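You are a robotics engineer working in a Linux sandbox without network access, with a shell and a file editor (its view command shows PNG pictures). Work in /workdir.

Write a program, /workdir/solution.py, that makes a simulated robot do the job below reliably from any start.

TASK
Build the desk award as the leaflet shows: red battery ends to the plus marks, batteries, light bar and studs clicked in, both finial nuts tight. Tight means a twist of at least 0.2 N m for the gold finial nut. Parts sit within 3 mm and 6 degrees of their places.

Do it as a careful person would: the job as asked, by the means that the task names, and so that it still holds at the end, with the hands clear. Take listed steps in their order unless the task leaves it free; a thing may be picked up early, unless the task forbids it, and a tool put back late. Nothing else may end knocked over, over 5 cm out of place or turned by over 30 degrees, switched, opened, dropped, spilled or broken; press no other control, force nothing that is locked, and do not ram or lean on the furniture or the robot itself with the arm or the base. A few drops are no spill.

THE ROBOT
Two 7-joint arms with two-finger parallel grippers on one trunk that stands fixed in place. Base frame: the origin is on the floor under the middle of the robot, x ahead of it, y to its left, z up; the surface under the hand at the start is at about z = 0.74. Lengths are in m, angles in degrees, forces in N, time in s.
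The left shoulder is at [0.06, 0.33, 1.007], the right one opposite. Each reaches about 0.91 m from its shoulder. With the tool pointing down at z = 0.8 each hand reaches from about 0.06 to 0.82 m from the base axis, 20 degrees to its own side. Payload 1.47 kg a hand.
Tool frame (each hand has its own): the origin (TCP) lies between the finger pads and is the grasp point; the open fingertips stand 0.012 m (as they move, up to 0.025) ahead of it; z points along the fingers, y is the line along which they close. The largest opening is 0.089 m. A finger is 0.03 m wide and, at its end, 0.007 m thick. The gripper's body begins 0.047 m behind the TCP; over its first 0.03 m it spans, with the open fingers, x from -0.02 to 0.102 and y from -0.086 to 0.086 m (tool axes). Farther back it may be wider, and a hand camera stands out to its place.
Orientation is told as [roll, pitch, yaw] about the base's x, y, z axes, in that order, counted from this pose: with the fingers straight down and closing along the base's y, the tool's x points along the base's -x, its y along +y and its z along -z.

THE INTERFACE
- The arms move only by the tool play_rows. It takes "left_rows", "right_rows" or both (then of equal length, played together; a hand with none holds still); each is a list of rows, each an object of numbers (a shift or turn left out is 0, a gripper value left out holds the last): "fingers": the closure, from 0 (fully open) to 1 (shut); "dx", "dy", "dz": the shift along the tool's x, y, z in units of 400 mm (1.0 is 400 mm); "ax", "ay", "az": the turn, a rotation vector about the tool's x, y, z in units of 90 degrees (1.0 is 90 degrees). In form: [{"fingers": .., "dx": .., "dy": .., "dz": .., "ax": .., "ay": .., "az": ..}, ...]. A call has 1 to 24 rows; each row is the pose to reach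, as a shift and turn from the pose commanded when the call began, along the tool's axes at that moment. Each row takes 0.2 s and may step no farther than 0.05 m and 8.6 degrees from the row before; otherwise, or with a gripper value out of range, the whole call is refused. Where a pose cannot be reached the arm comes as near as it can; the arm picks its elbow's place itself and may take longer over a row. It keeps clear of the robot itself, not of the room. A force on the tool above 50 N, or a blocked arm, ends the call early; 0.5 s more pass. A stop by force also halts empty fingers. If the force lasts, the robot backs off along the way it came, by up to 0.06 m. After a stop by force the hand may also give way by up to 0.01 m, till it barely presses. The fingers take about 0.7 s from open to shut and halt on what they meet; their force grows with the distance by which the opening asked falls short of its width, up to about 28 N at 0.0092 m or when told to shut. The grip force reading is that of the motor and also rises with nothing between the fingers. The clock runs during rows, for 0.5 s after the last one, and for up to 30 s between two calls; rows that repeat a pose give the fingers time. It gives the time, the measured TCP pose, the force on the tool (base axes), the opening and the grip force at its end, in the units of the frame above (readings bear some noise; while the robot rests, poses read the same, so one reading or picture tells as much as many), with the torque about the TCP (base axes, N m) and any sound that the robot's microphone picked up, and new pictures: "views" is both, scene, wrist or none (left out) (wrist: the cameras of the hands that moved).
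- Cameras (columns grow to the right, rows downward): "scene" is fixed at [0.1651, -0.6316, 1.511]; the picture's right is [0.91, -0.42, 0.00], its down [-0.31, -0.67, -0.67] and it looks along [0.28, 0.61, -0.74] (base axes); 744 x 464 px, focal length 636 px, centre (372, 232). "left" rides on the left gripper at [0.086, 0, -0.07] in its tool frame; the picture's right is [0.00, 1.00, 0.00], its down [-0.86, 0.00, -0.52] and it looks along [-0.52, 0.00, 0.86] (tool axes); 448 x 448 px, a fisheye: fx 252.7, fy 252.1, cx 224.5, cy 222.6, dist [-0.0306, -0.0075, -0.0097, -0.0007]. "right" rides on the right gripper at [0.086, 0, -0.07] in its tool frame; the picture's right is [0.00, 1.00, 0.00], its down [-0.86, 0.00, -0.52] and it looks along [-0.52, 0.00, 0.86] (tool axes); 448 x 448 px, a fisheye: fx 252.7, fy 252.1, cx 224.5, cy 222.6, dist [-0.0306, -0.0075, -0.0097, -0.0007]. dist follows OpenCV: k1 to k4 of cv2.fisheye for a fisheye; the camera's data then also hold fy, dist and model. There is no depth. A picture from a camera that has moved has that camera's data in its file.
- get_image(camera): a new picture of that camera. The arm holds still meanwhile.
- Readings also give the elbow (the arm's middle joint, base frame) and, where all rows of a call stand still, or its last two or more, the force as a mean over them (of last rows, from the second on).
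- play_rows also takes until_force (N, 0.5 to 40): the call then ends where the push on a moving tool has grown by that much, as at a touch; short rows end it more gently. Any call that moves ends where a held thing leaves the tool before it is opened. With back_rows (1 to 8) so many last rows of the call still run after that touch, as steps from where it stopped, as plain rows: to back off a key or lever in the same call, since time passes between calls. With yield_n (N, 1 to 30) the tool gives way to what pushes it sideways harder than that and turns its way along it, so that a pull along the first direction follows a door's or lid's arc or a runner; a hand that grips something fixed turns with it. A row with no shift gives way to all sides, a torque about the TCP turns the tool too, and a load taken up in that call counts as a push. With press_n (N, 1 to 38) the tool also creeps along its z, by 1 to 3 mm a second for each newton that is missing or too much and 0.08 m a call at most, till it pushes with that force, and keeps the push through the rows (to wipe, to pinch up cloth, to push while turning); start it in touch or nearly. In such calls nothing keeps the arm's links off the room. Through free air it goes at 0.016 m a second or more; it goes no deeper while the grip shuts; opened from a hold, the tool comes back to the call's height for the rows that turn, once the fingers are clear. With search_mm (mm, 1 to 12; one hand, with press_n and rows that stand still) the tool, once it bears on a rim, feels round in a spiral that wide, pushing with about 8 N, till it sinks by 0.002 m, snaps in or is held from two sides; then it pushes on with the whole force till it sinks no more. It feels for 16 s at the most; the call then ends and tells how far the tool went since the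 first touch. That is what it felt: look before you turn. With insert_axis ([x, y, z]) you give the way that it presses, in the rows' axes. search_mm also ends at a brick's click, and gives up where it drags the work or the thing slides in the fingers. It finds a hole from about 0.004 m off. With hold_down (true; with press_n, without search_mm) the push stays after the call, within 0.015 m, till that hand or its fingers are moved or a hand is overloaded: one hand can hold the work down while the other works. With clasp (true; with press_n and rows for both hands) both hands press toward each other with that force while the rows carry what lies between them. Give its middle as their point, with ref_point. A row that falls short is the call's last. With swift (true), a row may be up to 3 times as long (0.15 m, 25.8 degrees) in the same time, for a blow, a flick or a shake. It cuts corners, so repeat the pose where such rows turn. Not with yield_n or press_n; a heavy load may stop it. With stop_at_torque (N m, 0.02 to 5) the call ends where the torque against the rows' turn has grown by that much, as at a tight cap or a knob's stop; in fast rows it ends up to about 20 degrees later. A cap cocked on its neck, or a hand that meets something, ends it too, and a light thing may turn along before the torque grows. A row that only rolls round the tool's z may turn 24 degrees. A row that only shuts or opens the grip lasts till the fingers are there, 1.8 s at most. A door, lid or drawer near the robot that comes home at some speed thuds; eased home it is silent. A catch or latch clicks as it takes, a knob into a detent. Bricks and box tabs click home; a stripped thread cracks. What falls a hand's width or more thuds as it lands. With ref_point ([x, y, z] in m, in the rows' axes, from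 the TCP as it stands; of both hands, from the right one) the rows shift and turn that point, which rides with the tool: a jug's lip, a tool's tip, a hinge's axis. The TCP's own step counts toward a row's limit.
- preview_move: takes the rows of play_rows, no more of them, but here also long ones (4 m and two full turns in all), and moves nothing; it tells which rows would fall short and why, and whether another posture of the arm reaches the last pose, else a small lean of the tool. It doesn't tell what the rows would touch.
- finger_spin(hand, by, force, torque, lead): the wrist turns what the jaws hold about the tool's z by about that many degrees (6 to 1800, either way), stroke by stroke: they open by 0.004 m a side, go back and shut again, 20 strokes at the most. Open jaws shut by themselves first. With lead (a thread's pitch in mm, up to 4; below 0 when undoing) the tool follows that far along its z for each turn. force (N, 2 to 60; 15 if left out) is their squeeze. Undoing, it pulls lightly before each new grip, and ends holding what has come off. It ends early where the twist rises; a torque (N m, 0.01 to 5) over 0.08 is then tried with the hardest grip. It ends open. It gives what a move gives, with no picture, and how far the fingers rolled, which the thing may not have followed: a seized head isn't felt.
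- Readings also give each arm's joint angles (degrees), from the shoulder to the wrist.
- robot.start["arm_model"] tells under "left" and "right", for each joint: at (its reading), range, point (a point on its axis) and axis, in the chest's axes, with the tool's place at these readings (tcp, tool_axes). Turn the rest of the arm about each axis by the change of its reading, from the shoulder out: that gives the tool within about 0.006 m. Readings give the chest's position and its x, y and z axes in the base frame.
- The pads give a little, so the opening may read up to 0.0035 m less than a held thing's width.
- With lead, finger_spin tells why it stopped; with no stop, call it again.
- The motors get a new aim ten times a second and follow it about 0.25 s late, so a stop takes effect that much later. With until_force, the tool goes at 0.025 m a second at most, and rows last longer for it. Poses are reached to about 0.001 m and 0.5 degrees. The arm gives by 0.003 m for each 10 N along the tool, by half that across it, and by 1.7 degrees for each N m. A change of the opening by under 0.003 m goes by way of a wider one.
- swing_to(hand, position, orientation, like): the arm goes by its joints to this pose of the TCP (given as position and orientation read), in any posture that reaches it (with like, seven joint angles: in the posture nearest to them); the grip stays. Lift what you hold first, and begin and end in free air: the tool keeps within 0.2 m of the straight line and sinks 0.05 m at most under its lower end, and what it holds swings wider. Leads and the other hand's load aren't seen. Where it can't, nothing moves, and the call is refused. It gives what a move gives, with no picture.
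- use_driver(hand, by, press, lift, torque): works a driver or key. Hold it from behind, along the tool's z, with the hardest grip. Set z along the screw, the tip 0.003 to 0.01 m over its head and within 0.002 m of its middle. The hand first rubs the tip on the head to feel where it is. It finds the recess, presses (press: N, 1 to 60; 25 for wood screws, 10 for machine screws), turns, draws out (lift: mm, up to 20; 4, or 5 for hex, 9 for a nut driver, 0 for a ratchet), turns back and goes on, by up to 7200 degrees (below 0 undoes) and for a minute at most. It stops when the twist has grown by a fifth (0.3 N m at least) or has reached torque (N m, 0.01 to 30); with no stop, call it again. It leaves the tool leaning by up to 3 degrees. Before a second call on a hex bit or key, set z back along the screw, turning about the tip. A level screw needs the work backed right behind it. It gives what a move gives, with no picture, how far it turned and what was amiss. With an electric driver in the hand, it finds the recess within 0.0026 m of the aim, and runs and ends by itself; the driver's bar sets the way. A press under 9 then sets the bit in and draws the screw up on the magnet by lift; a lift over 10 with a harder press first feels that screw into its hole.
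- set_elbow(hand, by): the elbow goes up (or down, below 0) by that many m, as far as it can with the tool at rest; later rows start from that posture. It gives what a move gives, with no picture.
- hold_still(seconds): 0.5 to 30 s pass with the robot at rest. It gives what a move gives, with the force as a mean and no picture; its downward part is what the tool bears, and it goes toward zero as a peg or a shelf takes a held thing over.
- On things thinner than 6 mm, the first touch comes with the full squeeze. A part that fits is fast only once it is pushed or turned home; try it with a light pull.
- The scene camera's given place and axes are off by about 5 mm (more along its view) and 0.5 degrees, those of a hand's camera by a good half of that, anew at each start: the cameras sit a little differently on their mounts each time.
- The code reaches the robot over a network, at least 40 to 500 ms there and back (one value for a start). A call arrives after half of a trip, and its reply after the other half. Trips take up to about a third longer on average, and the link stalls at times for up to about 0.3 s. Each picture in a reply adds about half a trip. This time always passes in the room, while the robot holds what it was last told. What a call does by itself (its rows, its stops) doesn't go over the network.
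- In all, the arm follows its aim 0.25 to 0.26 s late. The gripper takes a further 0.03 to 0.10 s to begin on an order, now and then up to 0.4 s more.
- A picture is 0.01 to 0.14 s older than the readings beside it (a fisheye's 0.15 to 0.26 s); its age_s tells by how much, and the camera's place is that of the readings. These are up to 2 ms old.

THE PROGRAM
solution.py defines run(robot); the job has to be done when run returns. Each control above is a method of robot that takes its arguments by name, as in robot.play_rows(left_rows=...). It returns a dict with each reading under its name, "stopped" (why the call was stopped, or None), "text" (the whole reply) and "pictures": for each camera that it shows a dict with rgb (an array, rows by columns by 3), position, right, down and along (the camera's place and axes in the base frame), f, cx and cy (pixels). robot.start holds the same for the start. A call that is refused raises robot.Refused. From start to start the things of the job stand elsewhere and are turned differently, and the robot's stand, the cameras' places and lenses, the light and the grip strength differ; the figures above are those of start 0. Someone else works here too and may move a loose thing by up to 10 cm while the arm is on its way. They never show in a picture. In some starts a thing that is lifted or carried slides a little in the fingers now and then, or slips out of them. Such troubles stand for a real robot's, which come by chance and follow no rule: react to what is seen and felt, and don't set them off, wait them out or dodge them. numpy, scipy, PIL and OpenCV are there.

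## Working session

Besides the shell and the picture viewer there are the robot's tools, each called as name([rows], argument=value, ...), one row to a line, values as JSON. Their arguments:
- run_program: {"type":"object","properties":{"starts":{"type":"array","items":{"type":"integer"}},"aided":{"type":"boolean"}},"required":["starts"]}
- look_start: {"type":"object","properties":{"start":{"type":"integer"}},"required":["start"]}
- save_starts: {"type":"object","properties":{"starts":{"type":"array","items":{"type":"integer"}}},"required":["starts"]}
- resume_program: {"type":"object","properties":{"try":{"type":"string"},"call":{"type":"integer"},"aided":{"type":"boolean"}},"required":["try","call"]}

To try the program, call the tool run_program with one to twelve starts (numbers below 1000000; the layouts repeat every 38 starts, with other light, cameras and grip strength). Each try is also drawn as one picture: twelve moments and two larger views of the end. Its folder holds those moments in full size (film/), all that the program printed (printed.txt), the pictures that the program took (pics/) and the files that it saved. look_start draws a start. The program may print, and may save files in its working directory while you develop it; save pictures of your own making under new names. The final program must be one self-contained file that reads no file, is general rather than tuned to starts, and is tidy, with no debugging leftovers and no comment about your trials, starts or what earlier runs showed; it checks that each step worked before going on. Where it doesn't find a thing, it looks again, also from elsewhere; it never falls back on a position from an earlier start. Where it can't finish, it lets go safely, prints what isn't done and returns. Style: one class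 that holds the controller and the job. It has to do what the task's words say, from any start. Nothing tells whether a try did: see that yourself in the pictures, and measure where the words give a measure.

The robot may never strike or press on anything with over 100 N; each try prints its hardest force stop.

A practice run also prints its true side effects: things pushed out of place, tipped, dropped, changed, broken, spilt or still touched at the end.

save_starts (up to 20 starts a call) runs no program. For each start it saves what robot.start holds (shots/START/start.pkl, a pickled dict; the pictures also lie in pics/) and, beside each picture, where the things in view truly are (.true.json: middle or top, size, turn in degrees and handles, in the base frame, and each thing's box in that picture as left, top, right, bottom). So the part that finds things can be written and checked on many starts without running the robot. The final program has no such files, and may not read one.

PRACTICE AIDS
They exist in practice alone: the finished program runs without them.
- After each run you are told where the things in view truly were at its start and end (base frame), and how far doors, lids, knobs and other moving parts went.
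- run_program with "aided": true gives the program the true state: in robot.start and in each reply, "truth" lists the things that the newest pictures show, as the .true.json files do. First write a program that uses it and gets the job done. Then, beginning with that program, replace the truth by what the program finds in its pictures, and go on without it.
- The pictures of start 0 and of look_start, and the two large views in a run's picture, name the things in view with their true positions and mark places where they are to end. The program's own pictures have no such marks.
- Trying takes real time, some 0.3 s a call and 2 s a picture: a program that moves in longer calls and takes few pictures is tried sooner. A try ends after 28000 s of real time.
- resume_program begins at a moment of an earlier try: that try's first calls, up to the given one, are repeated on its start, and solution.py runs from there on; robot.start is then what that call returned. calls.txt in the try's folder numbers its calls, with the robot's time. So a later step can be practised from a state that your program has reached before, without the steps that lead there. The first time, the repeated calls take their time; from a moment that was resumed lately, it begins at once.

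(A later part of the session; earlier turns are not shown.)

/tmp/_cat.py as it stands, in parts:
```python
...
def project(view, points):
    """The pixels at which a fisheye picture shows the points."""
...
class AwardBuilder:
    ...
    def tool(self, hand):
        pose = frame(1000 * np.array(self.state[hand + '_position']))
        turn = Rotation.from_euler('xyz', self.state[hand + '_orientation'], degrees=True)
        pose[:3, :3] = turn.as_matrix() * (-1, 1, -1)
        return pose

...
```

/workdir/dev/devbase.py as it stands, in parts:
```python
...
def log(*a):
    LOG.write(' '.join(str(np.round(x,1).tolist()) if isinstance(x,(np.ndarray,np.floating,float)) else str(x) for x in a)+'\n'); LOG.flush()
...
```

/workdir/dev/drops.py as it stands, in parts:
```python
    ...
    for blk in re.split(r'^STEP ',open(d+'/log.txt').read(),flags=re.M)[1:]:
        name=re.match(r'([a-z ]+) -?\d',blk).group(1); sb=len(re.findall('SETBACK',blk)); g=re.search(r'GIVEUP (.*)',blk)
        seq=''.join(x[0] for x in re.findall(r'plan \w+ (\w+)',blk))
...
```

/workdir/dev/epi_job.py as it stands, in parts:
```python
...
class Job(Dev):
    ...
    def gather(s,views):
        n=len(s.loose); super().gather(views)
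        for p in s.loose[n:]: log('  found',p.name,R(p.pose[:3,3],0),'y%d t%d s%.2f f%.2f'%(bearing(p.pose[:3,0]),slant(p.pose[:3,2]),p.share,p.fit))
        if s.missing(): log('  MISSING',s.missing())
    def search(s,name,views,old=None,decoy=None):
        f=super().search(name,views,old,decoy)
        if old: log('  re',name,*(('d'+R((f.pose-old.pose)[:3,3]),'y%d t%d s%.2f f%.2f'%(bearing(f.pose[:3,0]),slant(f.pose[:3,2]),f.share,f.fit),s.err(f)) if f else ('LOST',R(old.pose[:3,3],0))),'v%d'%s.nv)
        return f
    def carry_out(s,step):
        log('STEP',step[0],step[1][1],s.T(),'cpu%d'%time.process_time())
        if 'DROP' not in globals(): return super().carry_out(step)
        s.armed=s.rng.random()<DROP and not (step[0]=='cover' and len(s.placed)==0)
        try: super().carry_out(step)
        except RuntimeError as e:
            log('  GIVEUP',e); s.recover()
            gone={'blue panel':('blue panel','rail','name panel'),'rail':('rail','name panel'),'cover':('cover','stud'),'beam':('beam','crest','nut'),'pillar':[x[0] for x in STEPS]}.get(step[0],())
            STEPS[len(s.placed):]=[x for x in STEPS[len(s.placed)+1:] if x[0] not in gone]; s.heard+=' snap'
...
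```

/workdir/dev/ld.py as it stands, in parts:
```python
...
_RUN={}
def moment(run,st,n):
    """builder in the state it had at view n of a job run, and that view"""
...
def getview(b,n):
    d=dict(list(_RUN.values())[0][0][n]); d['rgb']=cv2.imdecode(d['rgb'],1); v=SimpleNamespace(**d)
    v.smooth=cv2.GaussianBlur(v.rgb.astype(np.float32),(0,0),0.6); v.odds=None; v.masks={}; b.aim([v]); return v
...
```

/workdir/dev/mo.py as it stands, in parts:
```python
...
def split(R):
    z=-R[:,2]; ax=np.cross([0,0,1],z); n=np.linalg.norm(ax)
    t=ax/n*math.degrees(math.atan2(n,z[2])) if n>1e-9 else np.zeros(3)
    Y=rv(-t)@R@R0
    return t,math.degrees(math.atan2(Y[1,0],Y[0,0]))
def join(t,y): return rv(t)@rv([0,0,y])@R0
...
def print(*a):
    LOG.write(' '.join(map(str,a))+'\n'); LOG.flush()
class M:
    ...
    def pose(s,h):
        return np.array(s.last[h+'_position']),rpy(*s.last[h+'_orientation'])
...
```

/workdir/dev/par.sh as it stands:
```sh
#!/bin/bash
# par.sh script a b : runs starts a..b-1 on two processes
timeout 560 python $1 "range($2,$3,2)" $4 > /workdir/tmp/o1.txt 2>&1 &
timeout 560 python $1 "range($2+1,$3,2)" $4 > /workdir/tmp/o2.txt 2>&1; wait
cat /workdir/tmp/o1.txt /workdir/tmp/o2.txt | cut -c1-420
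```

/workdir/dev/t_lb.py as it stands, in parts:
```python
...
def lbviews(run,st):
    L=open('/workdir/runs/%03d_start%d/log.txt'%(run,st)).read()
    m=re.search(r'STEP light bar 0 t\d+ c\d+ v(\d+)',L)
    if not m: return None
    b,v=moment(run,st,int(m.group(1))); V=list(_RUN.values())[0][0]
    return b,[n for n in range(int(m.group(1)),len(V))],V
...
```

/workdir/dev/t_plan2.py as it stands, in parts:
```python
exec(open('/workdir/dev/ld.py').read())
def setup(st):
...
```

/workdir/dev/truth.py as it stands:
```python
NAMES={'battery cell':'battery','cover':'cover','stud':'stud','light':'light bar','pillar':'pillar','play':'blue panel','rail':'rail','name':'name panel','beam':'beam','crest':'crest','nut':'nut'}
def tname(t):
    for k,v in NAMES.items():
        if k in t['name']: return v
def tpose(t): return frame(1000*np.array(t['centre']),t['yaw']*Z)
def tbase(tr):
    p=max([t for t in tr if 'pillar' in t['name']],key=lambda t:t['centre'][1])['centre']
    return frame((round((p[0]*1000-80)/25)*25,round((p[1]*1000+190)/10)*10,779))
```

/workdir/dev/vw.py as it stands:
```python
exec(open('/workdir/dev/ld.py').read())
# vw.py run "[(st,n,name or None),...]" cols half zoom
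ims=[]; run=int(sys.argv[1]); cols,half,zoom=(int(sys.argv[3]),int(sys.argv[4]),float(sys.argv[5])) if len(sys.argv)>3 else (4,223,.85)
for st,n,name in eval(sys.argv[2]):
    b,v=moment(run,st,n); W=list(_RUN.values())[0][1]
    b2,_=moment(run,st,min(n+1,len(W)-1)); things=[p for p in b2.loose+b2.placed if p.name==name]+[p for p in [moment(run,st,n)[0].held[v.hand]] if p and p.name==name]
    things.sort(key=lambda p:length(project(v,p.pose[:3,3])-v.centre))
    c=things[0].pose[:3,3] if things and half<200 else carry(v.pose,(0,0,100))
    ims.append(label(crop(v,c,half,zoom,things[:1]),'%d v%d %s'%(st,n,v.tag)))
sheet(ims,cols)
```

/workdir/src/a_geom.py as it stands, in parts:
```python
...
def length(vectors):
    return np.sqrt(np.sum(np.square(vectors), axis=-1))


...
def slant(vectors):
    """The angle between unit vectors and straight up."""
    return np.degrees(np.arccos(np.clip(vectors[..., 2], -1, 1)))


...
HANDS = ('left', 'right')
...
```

```bash
cd /workdir && cat src/d_look.py | sed -n 1,79p | grep -v '^$' | sed -n 22,70p; python dev/vw.py 25 "[(305,28,None),(305,31,None),(307,34,None),(307,37,None),(313,28,None),(313,31,None),(311,27,None),(311,28,None)]" 4 223 0.85
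```

```text
        tool = tool_pose((0, 0, 0), heading) @ frame(turn=pitch * Y)
        return moved(tool, position - carry(tool, CAMERA))
    def raised(self, hand, tool, relief, opening=None):
        """The pose, lifted as far as it takes to keep hand and load well clear of everything."""
        return moved(tool, -min(0, leeway(relief[-1:], carry(tool, self.outline(hand, opening)))[0]) * Z)
    def survey_views(self, hand):
        self.use(hand)
        side = SIDE[hand]
        return [self.look(hand, self.camera_at(np.array([x, y * side, 1090]), heading * side, pitch), WIDEST)
                for x, y, heading, pitch in ((300, 470, 90, 5), (390, 400, 0, 10), (520, 380, 0, 22), (510, 130, 0, 22), (370, 130, 0, 15))]
    def base_views(self, hand):
        """Pictures of the base from three sides and two heights, which show how the camera sits on the hand."""
        self.use(hand)
        middle, relief, views = self.base.pose[:3, 3], self.relief(), []
        outward = bearing(middle - SHOULDER[hand])
        for heading, height, back in ((outward - 105, 1030, 50), (0, 915, 20), (outward + 105, 1030, 50)):
            for nearer in range(0, 200, 20):
                place = middle + carry(frame(turn=heading * Z), back * X) - carry(frame(turn=outward * Z), nearer * X)
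                tool = self.raised(hand, self.camera_at(np.array([*place[:2], height]), heading), relief)
                if self.strain(hand, tool) < 3:
                    views.append(self.look(hand, tool))
                    break
        return views
    def side_view(self, hand, tool, opening):
        """A picture of what lies at a tool pose, from the side of the way in."""
        relief = self.relief()
        hover = self.raised(hand, tool @ frame(-45 * Z), relief, opening)
        level = frame(turn=heading_and_lean(tool)[0] * Z)
        asides = [self.raised(hand, moved(hover, carry(level, shift)), relief, opening)
                  for shift in ((-50, 75, 15), (-50, -75, 15), (0, 85, 15), (0, -85, 15), (-70, 0, 10), (40, 50, 25), (40, -50, 25))]
        aside = min(enumerate(asides), key=lambda pair: pair[0] / 4 + pair[1][2, 3] / 30 + self.strain(hand, pair[1]))[1]
        return self.look(hand, aside, opening)
    def close_views(self, hand, tool, opening):
        """Two pictures of what lies at a tool pose: one from the side, one from just short of it."""
        hover = self.raised(hand, tool @ frame(-45 * Z), self.relief(), opening)
        return [self.side_view(hand, tool, opening), self.look(hand, hover, opening)]
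    def views_over(self, spot):
        """Pictures of a spot and its surroundings from three sides."""
        hand = HANDS[int(spot[1] < 0)]
        self.use(hand)
        relief, views = self.relief(), []
        for around_z in (0, 120, 240):
            place = np.clip(spot + carry(frame(turn=around_z * Z), 75 * X), (300, -560, 1010), (700, 560, 1010))
            outward = bearing(place - SHOULDER[hand])
            tools = [self.raised(hand, self.camera_at(place, outward + twist, 15), relief, WIDEST) for twist in (0, -50, 50)]
            tool = min(tools, key=lambda tool: self.strain(hand, tool) + carry(inverse(tool), spot)[0] / -100)
            if np.isfinite(self.strain(hand, tool)):
                views.append(self.look(hand, tool, WIDEST))
        return views
```

View /workdir/tmp/a.png

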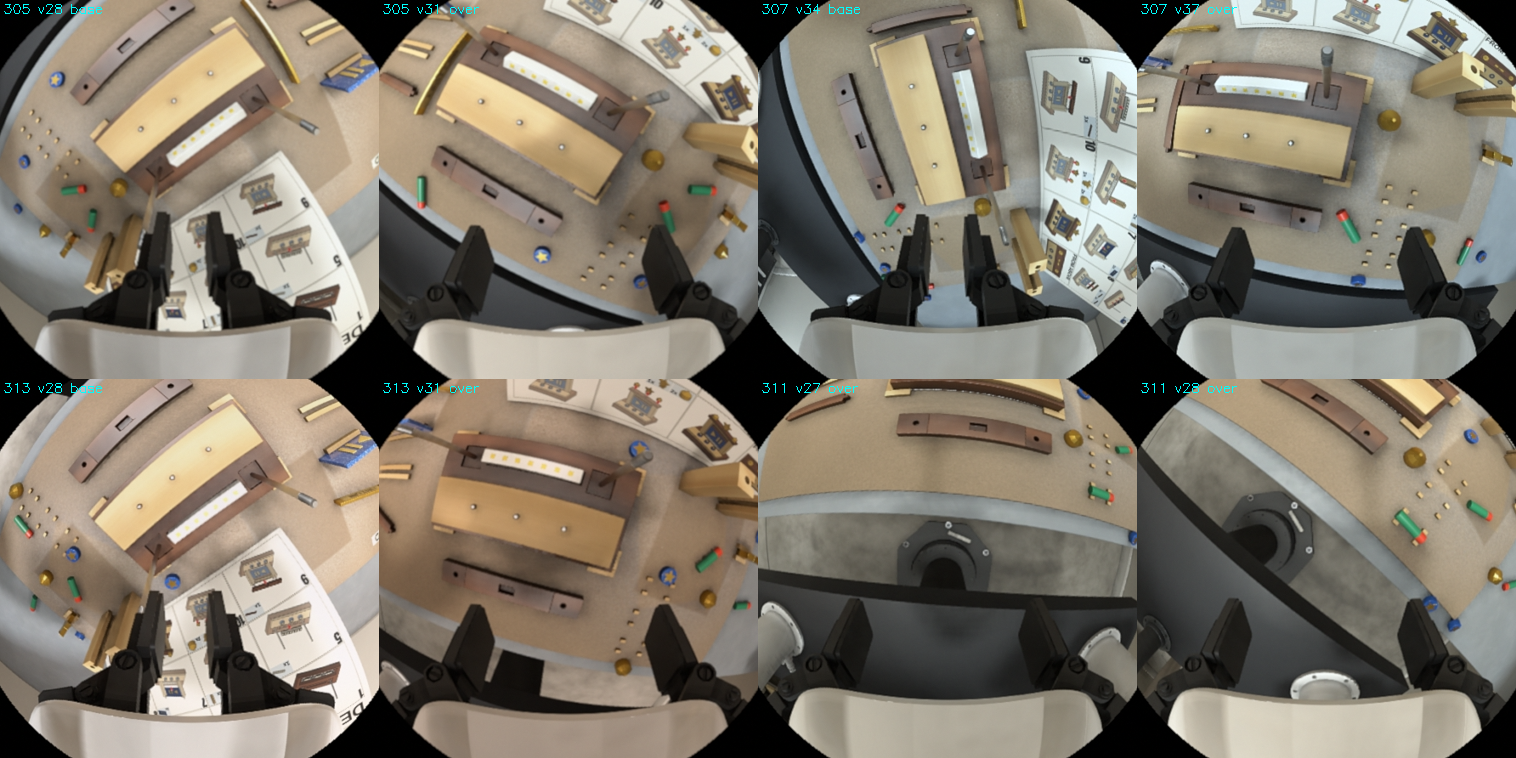

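```bash
cd /workdir && cat src/e_see.py | grep -v '^$'; awk '/^def backing/{f=1} f&&/^def /&&!/backing/{exit} f' src/a_pict.py; grep -n "^def " src/a_pict.py
```

```text
    # ------------------------------------------------------------ measuring
    def aim(self, views):
        for view in views:
            view.pose = view.nominal @ frame(*self.mount[view.hand].reshape(2, 3))
    def scenery(self, left_out=None):
        if self.base.pose is None:
            return []
        fixed = [SimpleNamespace(name='fixture', solid=solid, pose=self.base.pose) for solid in (self.tray, self.leaflet)]
        return [thing for thing in [self.base] + fixed + self.placed + self.loose if thing is not left_out]
    @staticmethod
    def is_among(part, parts):
        return any(part is other for other in parts)
    def clues(self, views, solid, itself=None):
        """For each picture: its colour odds for a solid, less what other things account for, and how far off those are."""
        clues, own = [], list(set(solid.colours) - {STEEL})
        for view in views:
            if view.odds is None:
                view.odds = colour_odds(view, self.cast[view.hand])
            odds, depth = view.odds.copy(), np.full(view.odds.shape[1], FAR, np.uint16)
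            odds[own] = np.maximum(odds[own], odds[own + [WHITE] * (GOLD in own)].max(0).clip(None, 0))
            kept = covered(view, itself)[0] if itself else []
            unclaimed = odds[:, kept]
            for thing in self.scenery(itself):
                key = id(thing.solid), thing.pose.tobytes()
                if key not in view.masks:
                    view.masks[key] = covered(view, thing)
                pixels, distances = view.masks[key]
                depth[pixels] = np.minimum(depth[pixels], distances)
                passes_for_gold = thing.name == 'pillar' or thing.name == 'cover' and not self.is_among(thing, self.placed)
                for colour in set(own) & {*thing.solid.colours, *[GOLD] * passes_for_gold}:
                    odds[colour, pixels] = odds[colour, pixels].clip(None, 0)
            odds[:, kept] = unclaimed
            clues.append((view, odds, depth))
        return clues
    def fit_edges(self, thing, views, spread, reaches=(4, 3, 2, 1.5, 1.5), axes=np.eye(3), prior=None,
                  instead_of=None, mounts=False):
        """Moves a thing till its edges lie on those in the pictures, and returns the share of them that do.
        The spread tells how far it is likely to be off along and about the axes; with mounts, the cameras' seats are fitted too.
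        """
        prior, others = thing.pose if prior is None else prior, self.scenery(instead_of or thing)
        thing.fit = thing.support = 0
        stiffness = np.diag(np.array([*spread, *[2, 2, 4, 0.2, 0.2, 0.2] * 2] if mounts else spread, float) ** -2)
        for number, reach in enumerate(reaches):
            if number % 2 == 0:
                shown = [visible_edges(view, thing, others) for view in views]
            rows, misses, weights = [], [], []
            for view, edges in zip(views, shown):
                if len(edges) > 4:
                    points, slope, miss, weight = edge_matches(view, thing, edges, reach)
                    levers = [np.hstack([slope @ turn, np.radians(np.cross(points - pivot, slope)) @ turn])
                              for turn, pivot in ((axes, thing.pose[:3, 3]), (view.pose[:3, :3], view.pose[:3, 3]))]
                    rows.append(np.hstack([levers[0]] + [-levers[1] * (hand == view.hand) for hand in HANDS if mounts]))
                    misses.append(miss)
                    weights.append(weight)
            if not rows:
                return 0.0
            rows, misses, weights = np.vstack(rows), np.hstack(misses), np.hstack(weights)
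            pull = [(prior - thing.pose)[:3, 3] @ axes, turn_of(prior @ inverse(thing.pose)) @ axes]
            pull += [-self.mount[hand] for hand in HANDS if mounts]
            step = robust_step(rows, misses, weights / 8, 0.2 + reach / 4, stiffness, np.hstack(pull))
            thing.pose = moved(frame(thing.pose[:3, 3], axes @ step[3:6]) @ moved(thing.pose, -thing.pose[:3, 3]), axes @ step[:3])
            if mounts:
                self.mount = {hand: self.mount[hand] + change for hand, change in zip(HANDS, step[6:].reshape(2, 6))}
                self.aim(views)
        found = weights * (np.abs(misses - rows @ step) < 0.9)
        thing.fit, thing.support = found.mean(), np.sum(found - 0.45)
        return thing.fit
def backing(solid, poses, clues, count):
    """For each picture and pose: the pixels for the solid there less those against, all that tell, and all that it fills."""
    some = solid.outer[np.linspace(0, len(solid.outer) - 1, min(count, len(solid.outer))).astype(int)]
    poses, colours = poses.astype(np.float32), solid.colours[some]
    points = carry(poses, solid.skin[some]).astype(np.float32)
    normals = solid.normals[some].astype(np.float32) @ poses[:, :3, :3].transpose(0, 2, 1)
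    telling = (colours != STEEL) & ((colours != WHITE) | (normals[..., 2] > 0.5))
    tally = np.zeros((3, len(clues), len(poses)))
    for k, (view, odds, depth) in enumerate(clues):
        near = np.flatnonzero(length(project(view, poses[:, :3, 3]) - view.centre) < 262)
        toward = view.pose[:3, 3].astype(np.float32) - points[near]
        distance = np.sqrt(np.einsum('pni,pni->pn', toward, toward))
        size = np.einsum('pni,pni->pn', normals[near], toward).clip(0) / (distance * distance * distance)
        size *= telling[near] * np.float32(solid.area * view.focal[0] ** 2 / len(some))
        pixels = (project(view, points[near]) + 0.5).astype(np.int32).clip(0, len(view.rgb) - 1)
        pixels = pixels[..., 1] * len(view.rgb) + pixels[..., 0]
        votes = odds[colours, pixels]
        votes[(votes < 0) & (distance > depth[pixels])] = 0
        votes = votes * size / 100
        tally[:, k, near] = votes.sum(1), np.abs(votes).sum(1), size.sum(1)
    return tally
5:def project(view, points):
16:def sight_lines(view, pixels):
24:def in_picture(view, pixels):
28:def sample(picture, pixels):
35:def hidden(things, points, eye):
57:def hand_solid(opening):
63:def own_hand(view):
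67:def visible_edges(view, thing, others):
76:def edge_matches(view, thing, shown, reach):
96:def robust_step(rows, miss, weight, scale, stiffness, pull):
118:def tints(smooth):
123:def mat_tint(views):
132:def covered(view, thing):
144:def colour_odds(view, cast):
159:def backing(solid, poses, clues, count):
```

```bash
cd /workdir && f(){ echo "== $1 $2"; awk -v n="$2" -v k=${4:-1} '/^STEP/{on=index($0,"STEP " n)==1; if(on) c++; on=on&&c==k} on' runs/025_start$1/log.txt | grep -v "sink\|press\|gauge\|held w\|  base\|MISSING" | sed 's/ lean/ /; s/ head.*//' | head -$3 | cut -c1-120; }; f 309 battery 22 3; f 312 battery 16 1; f 305 crest 14
```

```text
== 309 battery
STEP battery -57 t286 c103 v36 cpu45
  re battery d[0.9,0.9,2.0] y12 t1 s0.90 f0.92 err[0.2,0.2,2.1] ty12,0 v38
  plan right fit 7.3 [414.0,-303.0,749.0] > [498.0,73.0,770.0]  [7.0,14.0]
  DROP row 20 of 24
  SETBACK FORCED: left the tool t309 c111 v39
  over [497.0,72.0,816.0] ['battery'] t327 c117 v42
  found battery [495.0,77.0,786.0] y-125 t0 s0.67 f0.47
  re battery d[-1.9,-0.9,0.0] y-124 t0 s0.61 f0.45 err[-1.0,1.6,10.0] ty-126,114 v47
  plan left fit 8.1 [493.0,76.0,786.0] > [498.0,72.0,770.0]  [14.0,10.0]
  SETBACK the battery is not between the fingers t372 c135 v48
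  re battery d[2.0,1.2,-0.0] y-122 t0 s0.74 f0.43 err[1.0,2.8,10.0] ty-126,114 v53
  plan right fit 7.4 [495.0,77.0,786.0] > [498.0,72.0,770.0]  [14.0,10.0]
  SETBACK the battery is not between the fingers t414 c150 v54
  re battery d[-1.1,1.8,-0.0] y-126 t0 s0.74 f0.47 err[-0.1,4.7,10.0] ty-126,114 v59
  plan left fit 9.4 [494.0,79.0,786.0] > [498.0,72.0,770.0]  [14.0,10.0]
  SETBACK the battery is not between the fingers t465 c171 v60
  re battery d[-0.8,-9.3,0.0] y-123 t0 s0.74 f0.44 err[-1.0,-4.6,10.0] ty-126,114 v65
  re battery d[0.6,-0.5,-0.0] y-124 t0 s0.75 f0.40 err[-0.3,-5.2,10.0] ty-126,114 v67
  re battery d[-0.7,0.5,0.0] y-124 t0 s0.72 f0.46 err[-1.0,-4.7,10.0] ty-126,114 v69
  re battery d[0.4,-0.0,-0.0] y-124 t0 s0.73 f0.43 err[-0.7,-4.7,10.0] ty-126,114 v71
  SETBACK no way is seen to take the battery t597 c203 v71
  re battery d[-0.3,1.0,0.0] y-124 t0 s0.70 f0.55 err[-0.9,-3.6,10.0] ty-126,114 v76
== 312 battery
STEP battery 0 t96 c35 v16 cpu40
  re battery d[-1.0,0.8,0.0] y-83 t89 s0.92 f0.71 err[-0.7,1.7,0.0] ty-84,0 v18
  plan right fit 2.9 [470.0,-411.0,747.0] > [450.0,31.0,769.0]  [0.0,0.0]
   >> 45  thud
  DROP row 17 of 24
  SETBACK FORCED: left the tool t153 c46 v19
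  over [450.0,31.0,819.0] ['battery'] t173 c53 v22
  found battery [465.0,43.0,786.0] y-90 t0 s0.72 f0.55
  re battery d[-0.9,-1.9,0.0] y-90 t0 s0.54 f0.34 err[-2.0,-0.7,14.0] ty-90,65 v27
  re battery d[-2.0,-3.2,-0.0] y-92 t90 s0.57 f0.40 err[-4.0,-3.9,14.0] ty-90,65 v29
  plan left fit 2.2 [462.0,38.0,786.0] > [450.0,31.0,769.0]  [18.0,0.0]
  SETBACK the fingers have not closed on the battery t222 c78 v30
  re battery d[-2.8,8.9,0.0] y-96 t0 s0.56 f0.38 err[-7.1,5.1,14.0] ty-90,65 v35
  re battery d[2.1,0.5,-0.0] y-95 t0 s0.54 f0.44 err[-5.0,5.5,14.0] ty-90,65 v37
  plan right fit 3.6 [461.0,48.0,786.0] > [450.0,31.0,769.0]  [18.0,0.0]
  SETBACK the battery is not between the fingers t274 c105 v38
== 305 crest
STEP crest 0 t3451 c1297 v448 cpu225
  re crest d[-0.3,0.5,-0.0] y89 t0 s0.92 f0.64 err[-0.5,-0.6,0.5] ty-90,0 v450
  plan right fit 0.3 [449.0,-401.0,781.0] > [456.0,-71.0,929.0]  [0.0,0.0]
  DROP row 6 of 24
  SETBACK FORCED: left the tool t3478 c1308 v451
  over [485.0,-290.0,875.0] ['crest'] t3484 c1311 v451
  re battery d[35.3,19.2,0.0] y-61 t90 s0.91 f0.84 err[-0.8,-0.5,0.0] ty-62,35 v454
  found crest [516.0,-355.0,754.0] y64 t90 s0.94 f0.70
  re battery d[-0.1,0.3,0.0] y-61 t90 s0.91 f0.71 err[-0.9,-0.2,0.0] ty-62,35 v456
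  plan right relay 0.7 [488.0,-302.0,756.0] > [572.0,84.0,756.0]  [0.0,0.0]
  re crest d[-0.3,0.1,-0.0] y64 t89 s0.94 f0.61 err[-0.8,-0.6,0.0] ty-116,90 v460
  plan right relay 7.6 [515.0,-355.0,754.0] > [292.0,-42.0,754.0]  [0.0,0.0]
  reach short [-0.6,1.2,12.7] F [1.0,2.0,2.0] c1341
  SETBACK the fingers meet something on their way to the crest t3562 c1341 v460
```

```bash
cd /workdir && f(){ echo "== $1 $2"; awk -v n="$2" -v k=${4:-1} '/^STEP/{on=index($0,"STEP " n)==1; if(on) c++; on=on&&c==k} on' runs/025_start$1/log.txt | grep "SETB\|DROP\|found\|plan\|  re blue\|check" | awk '/^  re /{l=$0; next} {if(l!=""&&/plan/) print l; l=""; print}' | sed 's/ lean/ /; s/ head.*grip/ /; s/\.0\([],]\)/\1/g; s/blue panel/bp/; s/ t[0-9]* c[0-9]* v/ v/' | head -$3 | cut -c3-112; }; f 304 blue 23; f 307 blue 14; f 310 blue 22; sed -n 132,142p src/a_pict.py
```

```text
== 304 blue
re bp d[-0.2,0.3,0] y-89 t0 s0.82 f0.67 err[-0.9,-0.1,0.1] ty-90,0 v57
plan left fit 1.0 [548,380,784] > [505,129,824]  [0,0]  [20,0,38] [26, 17]
DROP row 1 of 14
SETBACK FORCED: left the tool v58
found bp [520,367,753] y93 t89 s0.98 f0.50
found bp [517,368,758] y94 t82 s0.99 f0.56
found bp [517,368,757] y94 t81 s0.99 f0.56
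SETBACK no way is seen to take the bp v80
re bp d[0.2,-0.3,-0.3] y93 t85 s0.75 f0.40 err[-0.4,-0.7,-6.8] ty-86,82 v82
plan left offer 11.2 [517,367,760] > [420,0,1000]  [4,45]  [-56,16,0] [88, 79]
SETBACK the bp does not go in v87
SETBACK stopped in row 14 (right hand): the held thing left the tool; the commanded pose is now the measured o
found bp [539,-31,751] y-141 t89 s0.64 f0.47
re bp d[1.7,-5.9,-0] y-145 t90 s0.51 f0.38 err[2.2,-6.4,-14.2] ty-141,85 v95
plan right offer 8.9 [541,-34,753] > [420,0,1000]  [0,45]  [45,16,0] [88, 79]
SETBACK the bp is not between the fingers v96
re bp d[0.5,1.6,0] y-143 t89 s0.50 f0.42 err[2.6,-4.8,-14.2] ty-141,85 v98
plan right offer 13.4 [542,-33,753] > [420,0,1000]  [0,45]  [45,16,0] [88, 79]
SETBACK the fingers meet something on their way to the bp v100
re bp d[-0.4,0.4,4.6] y-141 t89 s0.76 f0.51 err[-0.7,-0.8,-0.5] ty-141,84 v108
plan left offer 6.3 [538,-29,766] > [420,0,1000]  [7,45]  [45,-16,0] [88, 79]
SETBACK the bp does not go in v113
re bp d[0.1,-0.4,-0.1] y-19 t90 s0.73 f0.79 err[-0.4,-0.2,0.5] ty-60,90 v121
== 307 blue
re bp d[-0,0.3,-0] y-89 t0 s0.81 f0.64 err[0.4,1.5,0.1] ty-90,0 v490
plan left fit 1.0 [499,382,784] > [456,131,823]  [0,0]  [20,0,38] [26, 17]
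DROP row 1 of 14
SETBACK FORCED: left the tool v491
found bp [499,381,784] y-89 t0 s0.66 f0.74
re bp d[0.4,-0.6,0] y-89 t0 s0.73 f0.70 err[0.7,0.5,0] ty-90,0 v496
plan left fit 1.6 [500,381,784] > [456,131,823]  [0,0]  [-20,0,38] [26, 17]
check [-0.2,0.2,2.2] [-1,0,0] f0.56 s0.61 TRUE[0.6,-1.1,3.5] y-90 t0 v501
SETBACK the bp does not sit in its place v501
re bp d[-0.7,0.3,1.2] y-90 t0 s0.71 f0.75 err[-1.4,1.7,-0.1] ty-90,0 v506
plan right fit 2.3 [456,132,827] > [456,131,823]  [8,8]  [2,0,38] [26, 17]
check [-0.7,0.8,3.3] [-0,-0,-0] f0.67 s0.99 TRUE[0.6,-1.1,3.5] y-90 t0 v511
SETBACK the bp does not sit in its place v511
re bp d[1.4,-0.4,0.4] y-90 t1 s0.79 f0.66 err[0.2,1.6,0.2] ty-90,0 v516
== 310 blue
re bp d[0.1,0.5,-0.1] y-89 t0 s0.81 f0.74 err[0.4,0.5,0] ty-90,0 v72
plan left fit 0.8 [599,230,784] > [556,-20,823]  [8,8]  [-2,0,38] [26, 17]
DROP row 9 of 14
SETBACK FORCED: left the tool v73
SETBACK stopped in row 21 (left hand): the force on the tool passed its limit at 56 N (the readings are from a
SETBACK the left arm falls short v74
found bp [603,200,756] y92 t74 s0.80 f0.78
re bp d[0.1,-0.8,2.3] y92 t89 s0.83 f0.80 err[0.5,-0.5,1] ty93,90 v84
plan left offer 8.8 [601,199,766] > [420,0,1000]  [1,45]  [-45,-16,0] [88, 79]
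SETBACK the bp does not go in v89
re bp d[0.1,-0.2,0] y-150 t0 s0.78 f0.68 err[1.2,-0.1,0.1] ty-150,0 v97
plan right fit 1.2 [579,-233,784] > [558,-22,823]  [0,0]  [-20,0,38] [26, 17]
SETBACK the bp does not go in v100
SETBACK stopped in row 14 (right hand): the held thing left the tool; the commanded pose is now the measured o
found bp [571,-272,751] y-150 t89 s0.72 f0.51
re bp d[0,-0.9,0] y-150 t90 s0.62 f0.41 err[1.5,-1.8,-9.2] ty-150,73 v108
plan right relay 18.8 [572,-273,753] > [530,-238,753]  [15,15]  [-51,19,0] [77, 79]
SETBACK the fingers meet something on their way to the bp v108
re bp d[-0,-0.1,-0] y-150 t90 s0.63 f0.47 err[1.5,-1.9,-9.2] ty-150,73 v110
plan right relay 22.2 [572,-273,753] > [544,-224,753]  [15,15]  [-51,19,0] [77, 79]
SETBACK the fingers meet something on their way to the bp v110
re bp d[0.2,0.4,0] y-150 t90 s0.62 f0.43 err[1.6,-1.5,-9.2] ty-150,73 v112
def covered(view, thing):
    """The pixels (as flat numbers) on which a thing lies or nearly, and roughly how far off it is there."""
    depth = np.full(view.rgb.shape[:2], FAR, np.uint16)
    rims = [carry(thing.pose, block.rim) for block in thing.solid.blocks]
    for distance, k in sorted(((length(rim - view.pose[:3, 3]).mean(), k) for k, rim in enumerate(rims)), reverse=True):
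        pixels = project(view, rims[k]).round().astype(np.int32)
        if in_picture(view, pixels).any():
            cv2.fillConvexPoly(depth, cv2.convexHull(pixels), int(distance))
    depth = cv2.erode(depth, np.ones((5, 5), np.uint8)).ravel()
    return np.flatnonzero(depth < FAR).astype(np.int32), depth[depth < FAR]
```

```bash
cd /workdir && grep -h "^  base" runs/02[45]*/log.txt | awk '{print $2}' | tr -d '[]' | awk -F, '{printf "%s/%s ",$1,$2}' | fold -w 200 | head -8; echo; grep -c passed runs/025*/log.txt | tr '\n' ' '; for s in 304 305 313 314; do awk '/passed/{n=0; on=1} on{n++; if(n<=3||/SETBACK|check/) print} /SETBACK|check|  re /{on=0}' runs/025_start$s/log.txt | sed 's/\.0\([],]\)/\1/g; s/ t[0-9]* c[0-9]* v/ v/' | cut -c3-90 | sed "s/^/$s /" | head -16; done
```

```text
0.89/0.77 0.88/0.59 0.85/0.9 0.56/0.8 0.52/3.14 0.69/1.4 0.67/1.19 0.74/0.85 0.57/1.13 0.6/1.51 0.6/2.06 0.51/1.07 0.51/0.9 0.51/1.05 0.51/1.35 0.4/1.16 0.51/0.99 0.62/1.09 0.61/1.27 0.59/1.22 0.49/0.
4 0.63/1.0 0.66/1.31 0.66/1.52 0.71/1.09 0.66/1.17 0.79/0.84 0.58/0.41 0.8/0.42 0.83/0.58 0.63/0.19 0.6/0.26 0.45/0.21 0.72/0.14 0.63/0.9 0.73/0.13 0.61/0.49 0.71/0.12 0.45/1.39 0.75/0.27 0.68/0.48 0.
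7/0.37 0.71/0.38 0.71/0.68 0.67/0.66 0.65/0.88 0.69/0.54 0.7/0.59 0.87/0.7 0.77/1.08 0.83/1.0 0.54/0.95 0.75/2.0 0.87/1.29 0.83/0.36 0.85/1.33 0.77/0.16 0.83/1.35 0.78/0.45 0.73/0.27 0.83/1.44 0.86/1.
28 0.74/0.52 0.87/1.25 0.78/0.69 0.82/0.48 0.75/0.17 0.72/0.31 0.84/1.25 0.85/2.7 0.7/0.89 0.65/1.51 0.49/2.38 0.47/2.88 0.49/1.45 0.43/2.29 0.53/2.01 0.74/1.19 0.75/1.7 0.77/1.21 0.61/0.82 0.6/0.16 0
.88/0.07 0.67/0.41 0.86/0.12 0.86/0.12 0.64/0.21 0.62/0.3 0.85/0.03 0.65/0.33 0.62/0.26 0.62/0.11 0.62/0.16 0.63/0.28 0.65/0.53 0.64/0.29 0.64/0.06 0.87/0.09 0.64/0.08 0.65/0.24 0.87/0.2 0.86/0.06 0.6
5/0.24 0.86/0.28 0.61/0.39 0.64/0.64 0.88/0.64 0.61/0.71 0.86/0.41 0.65/0.85 0.85/0.62 0.87/0.71 0.62/0.9 0.87/0.57 0.87/0.55 0.65/0.89 0.64/0.81 0.86/0.62 0.63/1.07 0.62/0.77 0.64/0.58 0.81/0.51 0.81
/0.45 0.62/0.7 0.83/0.59 0.81/0.65 0.64/0.79 0.62/0.83 0.58/0.57 0.64/3.37 0.56/0.48 0.61/2.97 0.54/2.55 0.75/1.56 0.73/1.86 0.68/2.43 0.46/1.82 0.63/2.34 0.74/0.86 0.78/0.89 0.74/0.65 0.74/0.79 
runs/025_start304/log.txt:3 runs/025_start305/log.txt:2 runs/025_start306/log.txt:0 runs/025_start307/log.txt:1 runs/025_start308/log.txt:2 runs/025_start309/log.txt:0 runs/025_start310/log.txt:4 runs/025_start311/log.txt:0 runs/025_start312/log.txt:0 runs/025_start313/log.txt:2 runs/025_start314/log.txt:5 runs/025_start315/log.txt:0 304 passed w7.2 [-1.2,0,0.2] > [505,129,824] grip [20,0,38] v85
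304 gauge [-0,0,0.1] err[-3.2,-0.2,0.3] ty91,178 v85
304 sink [-0.4,-0.3,105] F [-1,-0,1] c251
304 SETBACK the blue panel does not go in v87
304 passed w7.5 [-0.5,0,-2.9] > [505,129,824] grip [-20,0,38] v111
304 gauge [0,0,-0] err[-7.1,-0.7,-12.6] ty-90,13 v111
304 sink [1.4,0.5,106.1] F [1,1,1] c427
304 SETBACK the blue panel does not go in v113
304 passed w7.7 [0.2,0,0.2] > [505,129,824] grip [-20,0,38] v130
304 gauge [0,-0,-0] err[0.4,-0,0.4] ty-91,1 v130
304 sink [0.5,0.9,93] F [-1,-1,-0] c593
304 check [0.3,0.5,1.3] [-0,-1,-0] f0.59 s0.78 TRUE[0.7,1.5,0.5] y-90 t0 v134
305 passed w7.3 [0.2,0,-0.3] > [456,-71,823] grip [-20,0,38] v316
305 gauge [-0.1,-0,-0] err[-1.5,0.2,-0.1] ty-91,0 v316
305 sink [0.3,0.1,4.1] F [-0,1,2] c846
305 check [0.8,-0,3.4] [-1,-0,-1] f0.69 s0.46 TRUE[0.5,1.6,3.5] y-90 t0 v320
305 passed w7.7 [-0.3,0,-0.7] > [456,-71,823] grip [-20,0,38] v375
305 gauge [-0,-0,-0.2] err[-1,-0.2,-1.1] ty-90,1 v375
305 sink [0.6,0.7,102.9] F [-1,0,-0] c1077
305 check [1,-0.3,3.1] [-1,-0,-1] f0.60 s0.61 TRUE[0.5,0.6,3.5] y-90 t0 v379
313 passed w16.1 [1,0,0.4] > [608,29,866] grip [20,0,21] v632
313 gauge [-0,-0,-0.1] err[0.1,-0.1,-0.2] ty-90,180 v632
313 sink [1.2,1.4,34.4] F [-1,-1,-0] c1424
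313 check [0.4,0.1,1.5] [-0,-0,-1] f0.46 s0.76 TRUE[-0.7,1.4,3.5] y-90 t178 v636
313 passed w10.1 [-0.8,0,0.6] > [607,31,929] grip [0,0,31] v681
313 gauge [0.1,0.1,0.1] err[-0.8,0.3,0.2] ty90,1 v681
313 sink [-0.3,-1.1,7.6] F [-0,-0,-0] c1646
313 check [0.2,-0.6,-0.2] [-1,0,-0] f0.65 s0.87 TRUE[0,0.3,-0.5] y90 t0 v685
314 passed w15.3 [0.9,0,-0] > [456,-20,781] grip [21,0,27] v28
314 gauge [0.2,-1.1,0.1]  v28
314 sink [-0,-0.1,2.3] F [0,0,2] c98
314 check [-0.8,0.5,1] [0,-1,-0] f0.84 s0.96  v32
314 passed w5.7 [0.3,0,0.3] > [456,-20,882] grip [20,0,20] v101
314 gauge [-0.4,-0.1,-0.1] err[-0.8,-0.3,-0.2] ty90,0 v101
314 sink [1.3,-0.1,-0.2] F [1,-0,0] c336
314 check [0.9,-1.2,1.9] [0,-0,0] f0.62 s0.91 TRUE[1.2,2.2,-0.5] y90 t0 v105
314 passed w14.2 [0.7,0,0.2] > [348,182,764] grip [60,17,0] v119
314 gauge [0,-0,0.1] err[-1.2,-0.6,0.3] ty150,91 v119
314 sink [1,0.2,-0.1] F [0,0,-0] c404
314 passed w30.0 [-0.7,0,-0.4] > [457,-19,901] grip [-20,0,20] v125
314 gauge [0,-0.1,0.1] err[-1,0.5,-0] ty90,1 v125
314 sink [0.2,-0.4,0.2] F [1,1,0] c442
314 check [-1,-1.5,0.4] [0,-0,-0] f0.84 s0.96 TRUE[0.3,-1.3,0] y90 t0 v129
314 passed w9.8 [-0.6,0,0.5] > [457,-19,929] grip [0,0,31] v143
```

```bash
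cd /workdir && grep -A400 "^STEP crest" runs/025_start305/log.txt | grep "plan\|reach short" | sed 's/\.0\([],]\)/\1/g' | cut -c3-130 | sed -n '3,10p'; python dev/vw.py 25 "[(305,459,'crest'),(305,460,'crest'),(304,94,'blue panel'),(304,81,'blue panel'),(310,107,'blue panel'),(312,26,'battery'),(309,46,'battery'),(310,73,None)]" 4 110 1.7
```

```text
plan right relay 7.6 [515,-355,754] > [292,-42,754] lean [0,0] head [-25,60] grip [0,-22,-35] [36, 27]
reach short [-0.6,1.2,12.7] F [1,2,2] c1341
plan right relay 8.4 [515,-355,754] > [292,-42,754] lean [0,0] head [-25,30] grip [0,-22,-35] [36, 27]
reach short [0,0.3,14] F [-0,-0,1] c1347
plan right relay 11.1 [515,-354,754] > [292,-42,754] lean [0,0] head [-25,120] grip [0,22,-35] [36, 27]
reach short [1.2,-0.8,13.8] F [-1,1,2] c1353
plan right relay 15.0 [515,-354,754] > [292,-42,754] lean [0,0] head [-25,-0] grip [0,-22,-35] [36, 27]
reach short [0.1,0.1,13.8] F [-1,-0,1] c1359
```

View /workdir/tmp/a.png

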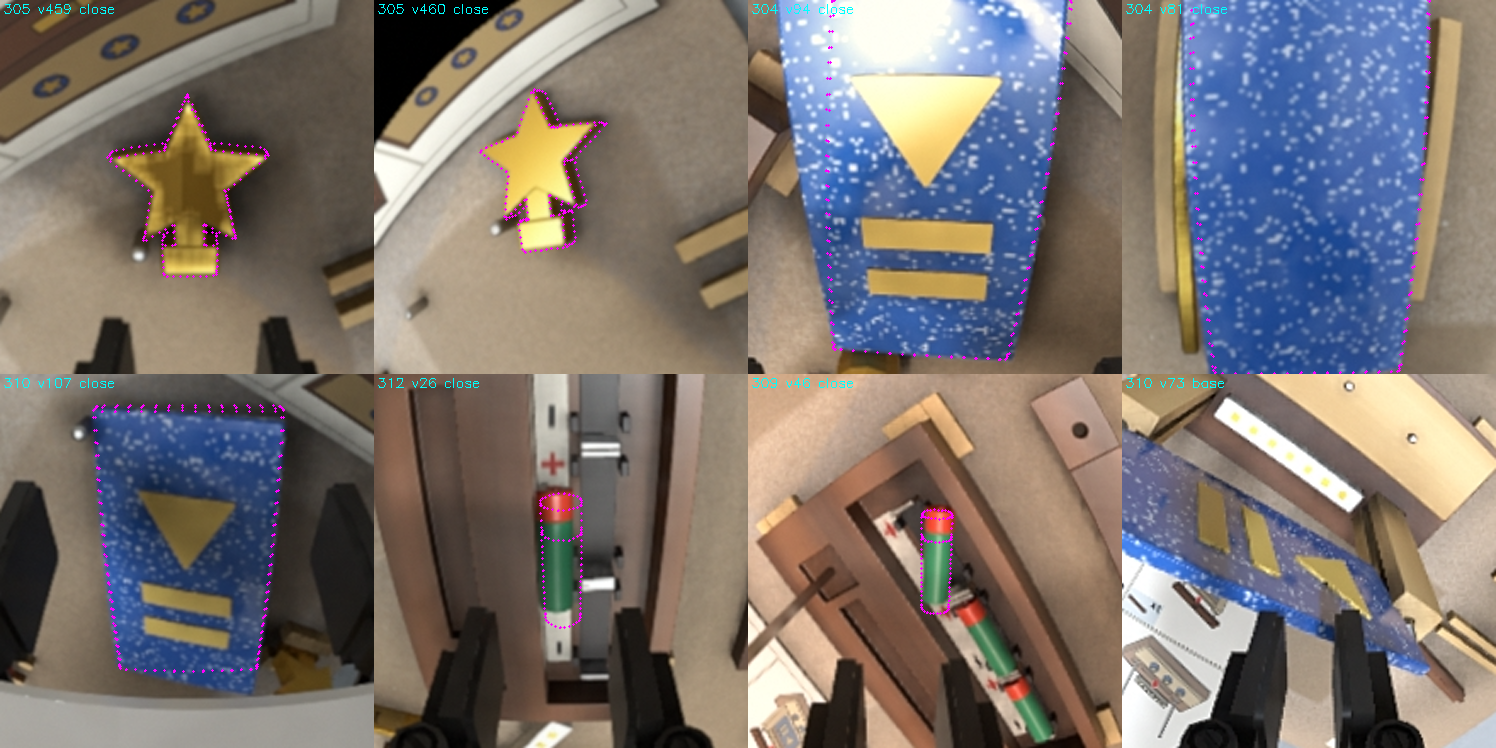

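```bash
cd /workdir && cat > dev/t_lost.py <<'EOF'
# offline: redo every search for the step's part after a drop in a stress run; compare with the truth
exec(open('/workdir/dev/ld.py').read()); import re
run=int(sys.argv[2]) if len(sys.argv)>2 else 25
def cases(st):
    txt=open('/workdir/runs/%03d_start%d/log.txt'%(run,st)).read(); out=[]
    for blk in re.split(r'^STEP ',txt,flags=re.M)[1:]:
        name=re.match(r'([a-z ]+) -?\d',blk).group(1)
        for m in list(re.finditer(r'left the tool.* v(\d+)',blk))[:2]: out.append((name,int(m.group(1))))
    return out
def truth(name,views,pos):
    c=[t for v in views for t in v.truth or [] if tname(t)==name]
    return min(c,key=lambda t:length(1000*np.array(t['centre'])-pos)) if c else None
def desc(f,views,pos):
    if not f: return 'none'
    t=truth(f.name,views,f.pose[:3,3]); s='s%.2f f%.2f'%(f.share,f.fit)
    if not t: return s+' at%s t%d'%((f.pose-b.base.pose)[:3,3].round().astype(int).tolist(),slant(f.pose[:3,2]))
    e=f.pose[:3,3]-1000*np.array(t['centre']); dt=slant(f.pose[:3,2])-t['tilt']
    bad=length(e)>4 or abs(dt)>7 and f.name!='battery'
    return 'ok' if not bad and f.fit>.45 and f.share>.4 else s+' %s e%s t%d/%d'%('BAD' if bad else 'weak',e.round().astype(int).tolist(),slant(f.pose[:3,2]),t['tilt'])
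for st in eval(sys.argv[1]):
    row=[]
    for name,n in cases(st):
        b,_=moment(run,st,n); V=list(_RUN.values())[0][0]
        k=next((i for i in range(n,min(n+6,len(V))) if V[i]['tag']=='over'),None)
        if k is None: continue
        b,_=moment(run,st,k); ids=[i for i in range(k,k+3) if V[i]['tag']=='over']; views=[getview(b,i) for i in ids]; t0=time.time()
        b.held=dict.fromkeys(HANDS); m=len(b.loose); b.gather(views); f=next((p for p in b.loose[m:] if p.name==name),None); r='%s v%d: %s'%(name,k,desc(f,views,None))
        j=next((i for i in range(k,min(k+25,len(V)-1)) if V[i]['tag']=='close'),None)
        if f and j and V[j+1]['tag']=='close':
            cv=[getview(b,j),getview(b,j+1)]
            if length(project(cv[1],f.pose[:3,3])-cv[1].centre)<170:
                g=b.search(name,cv,f); r+=' > '+desc(g,cv,None)
        if not r.endswith((': ok > ok',': ok')): row.append(r)
    print(st,len(cases(st)),' | '.join(row).replace(', ',','),flush=True)
EOF
sed -i 's/cut -c1-420/cut -c1-${W:-420}/' dev/par.sh; time W=700 dev/par.sh dev/t_lost.py 304 316
```

```text
304 10 blue panel v58: none | blue panel v87: s0.65 f0.54 BAD e[2,-1,-14] t89/85 > s0.50 f0.30 BAD e[1,-1,-14] t90/85
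306 3 
308 2 light bar v29: s0.86 f0.74 at[21,179,-23] t89 > s0.62 f0.60 at[21,179,-22] t90
310 4 blue panel v100: s0.71 f0.50 BAD e[0,-1,-9] t89/73 > s0.62 f0.41 BAD e[1,-2,-9] t90/73
312 7 battery v22: s0.72 f0.55 BAD e[-1,1,14] t0/65 > s0.53 f0.34 BAD e[-2,-1,14] t0/65 | battery v176: s0.42 f0.54 BAD e[-1,9,3] t88/43 | stud v408: s0.87 f0.49 BAD e[2,3,-3] t102/179 | stud v652: s0.92 f0.49 BAD e[1,1,7] t122/180 > s0.74 f0.34 BAD e[5,4,7] t90/180
314 7 blue panel v60: s0.63 f0.47 BAD e[2,-1,-12] t89/67 > s0.73 f0.43 BAD e[1,-1,-12] t89/67
305 8 light bar v29: none | pillar v218: s0.71 f0.49 BAD e[15,-15,-40] t92/41 > s0.74 f0.66 BAD e[0,3,1] t144/41 | nut v489: ok > s0.06 f0.77 weak e[0,1,0] t0/0
307 6 light bar v35: none | beam v639: none
309 4 battery v42: s0.68 f0.46 BAD e[1,2,10] t0/114 > s0.61 f0.45 BAD e[-1,2,10] t0/114 | cover v156: s0.71 f0.51 BAD e[0,4,-6] t1/32 | stud v223: s0.89 f0.59 BAD e[0,1,1] t117/180
311 8 light bar v26: none | blue panel v603: ok > s0.85 f0.35 weak e[-2,-1,0] t0/5
313 9 light bar v29: none | pillar v458: ok > s0.21 f0.85 weak e[0,0,1] t36/37 | pillar v474: none | blue panel v506: none
315 3 stud v60: s0.66 f0.61 BAD e[-4,0,2] t0/24
real	0m35.781s
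user	1m8.638s
sys	0m1.894s
```

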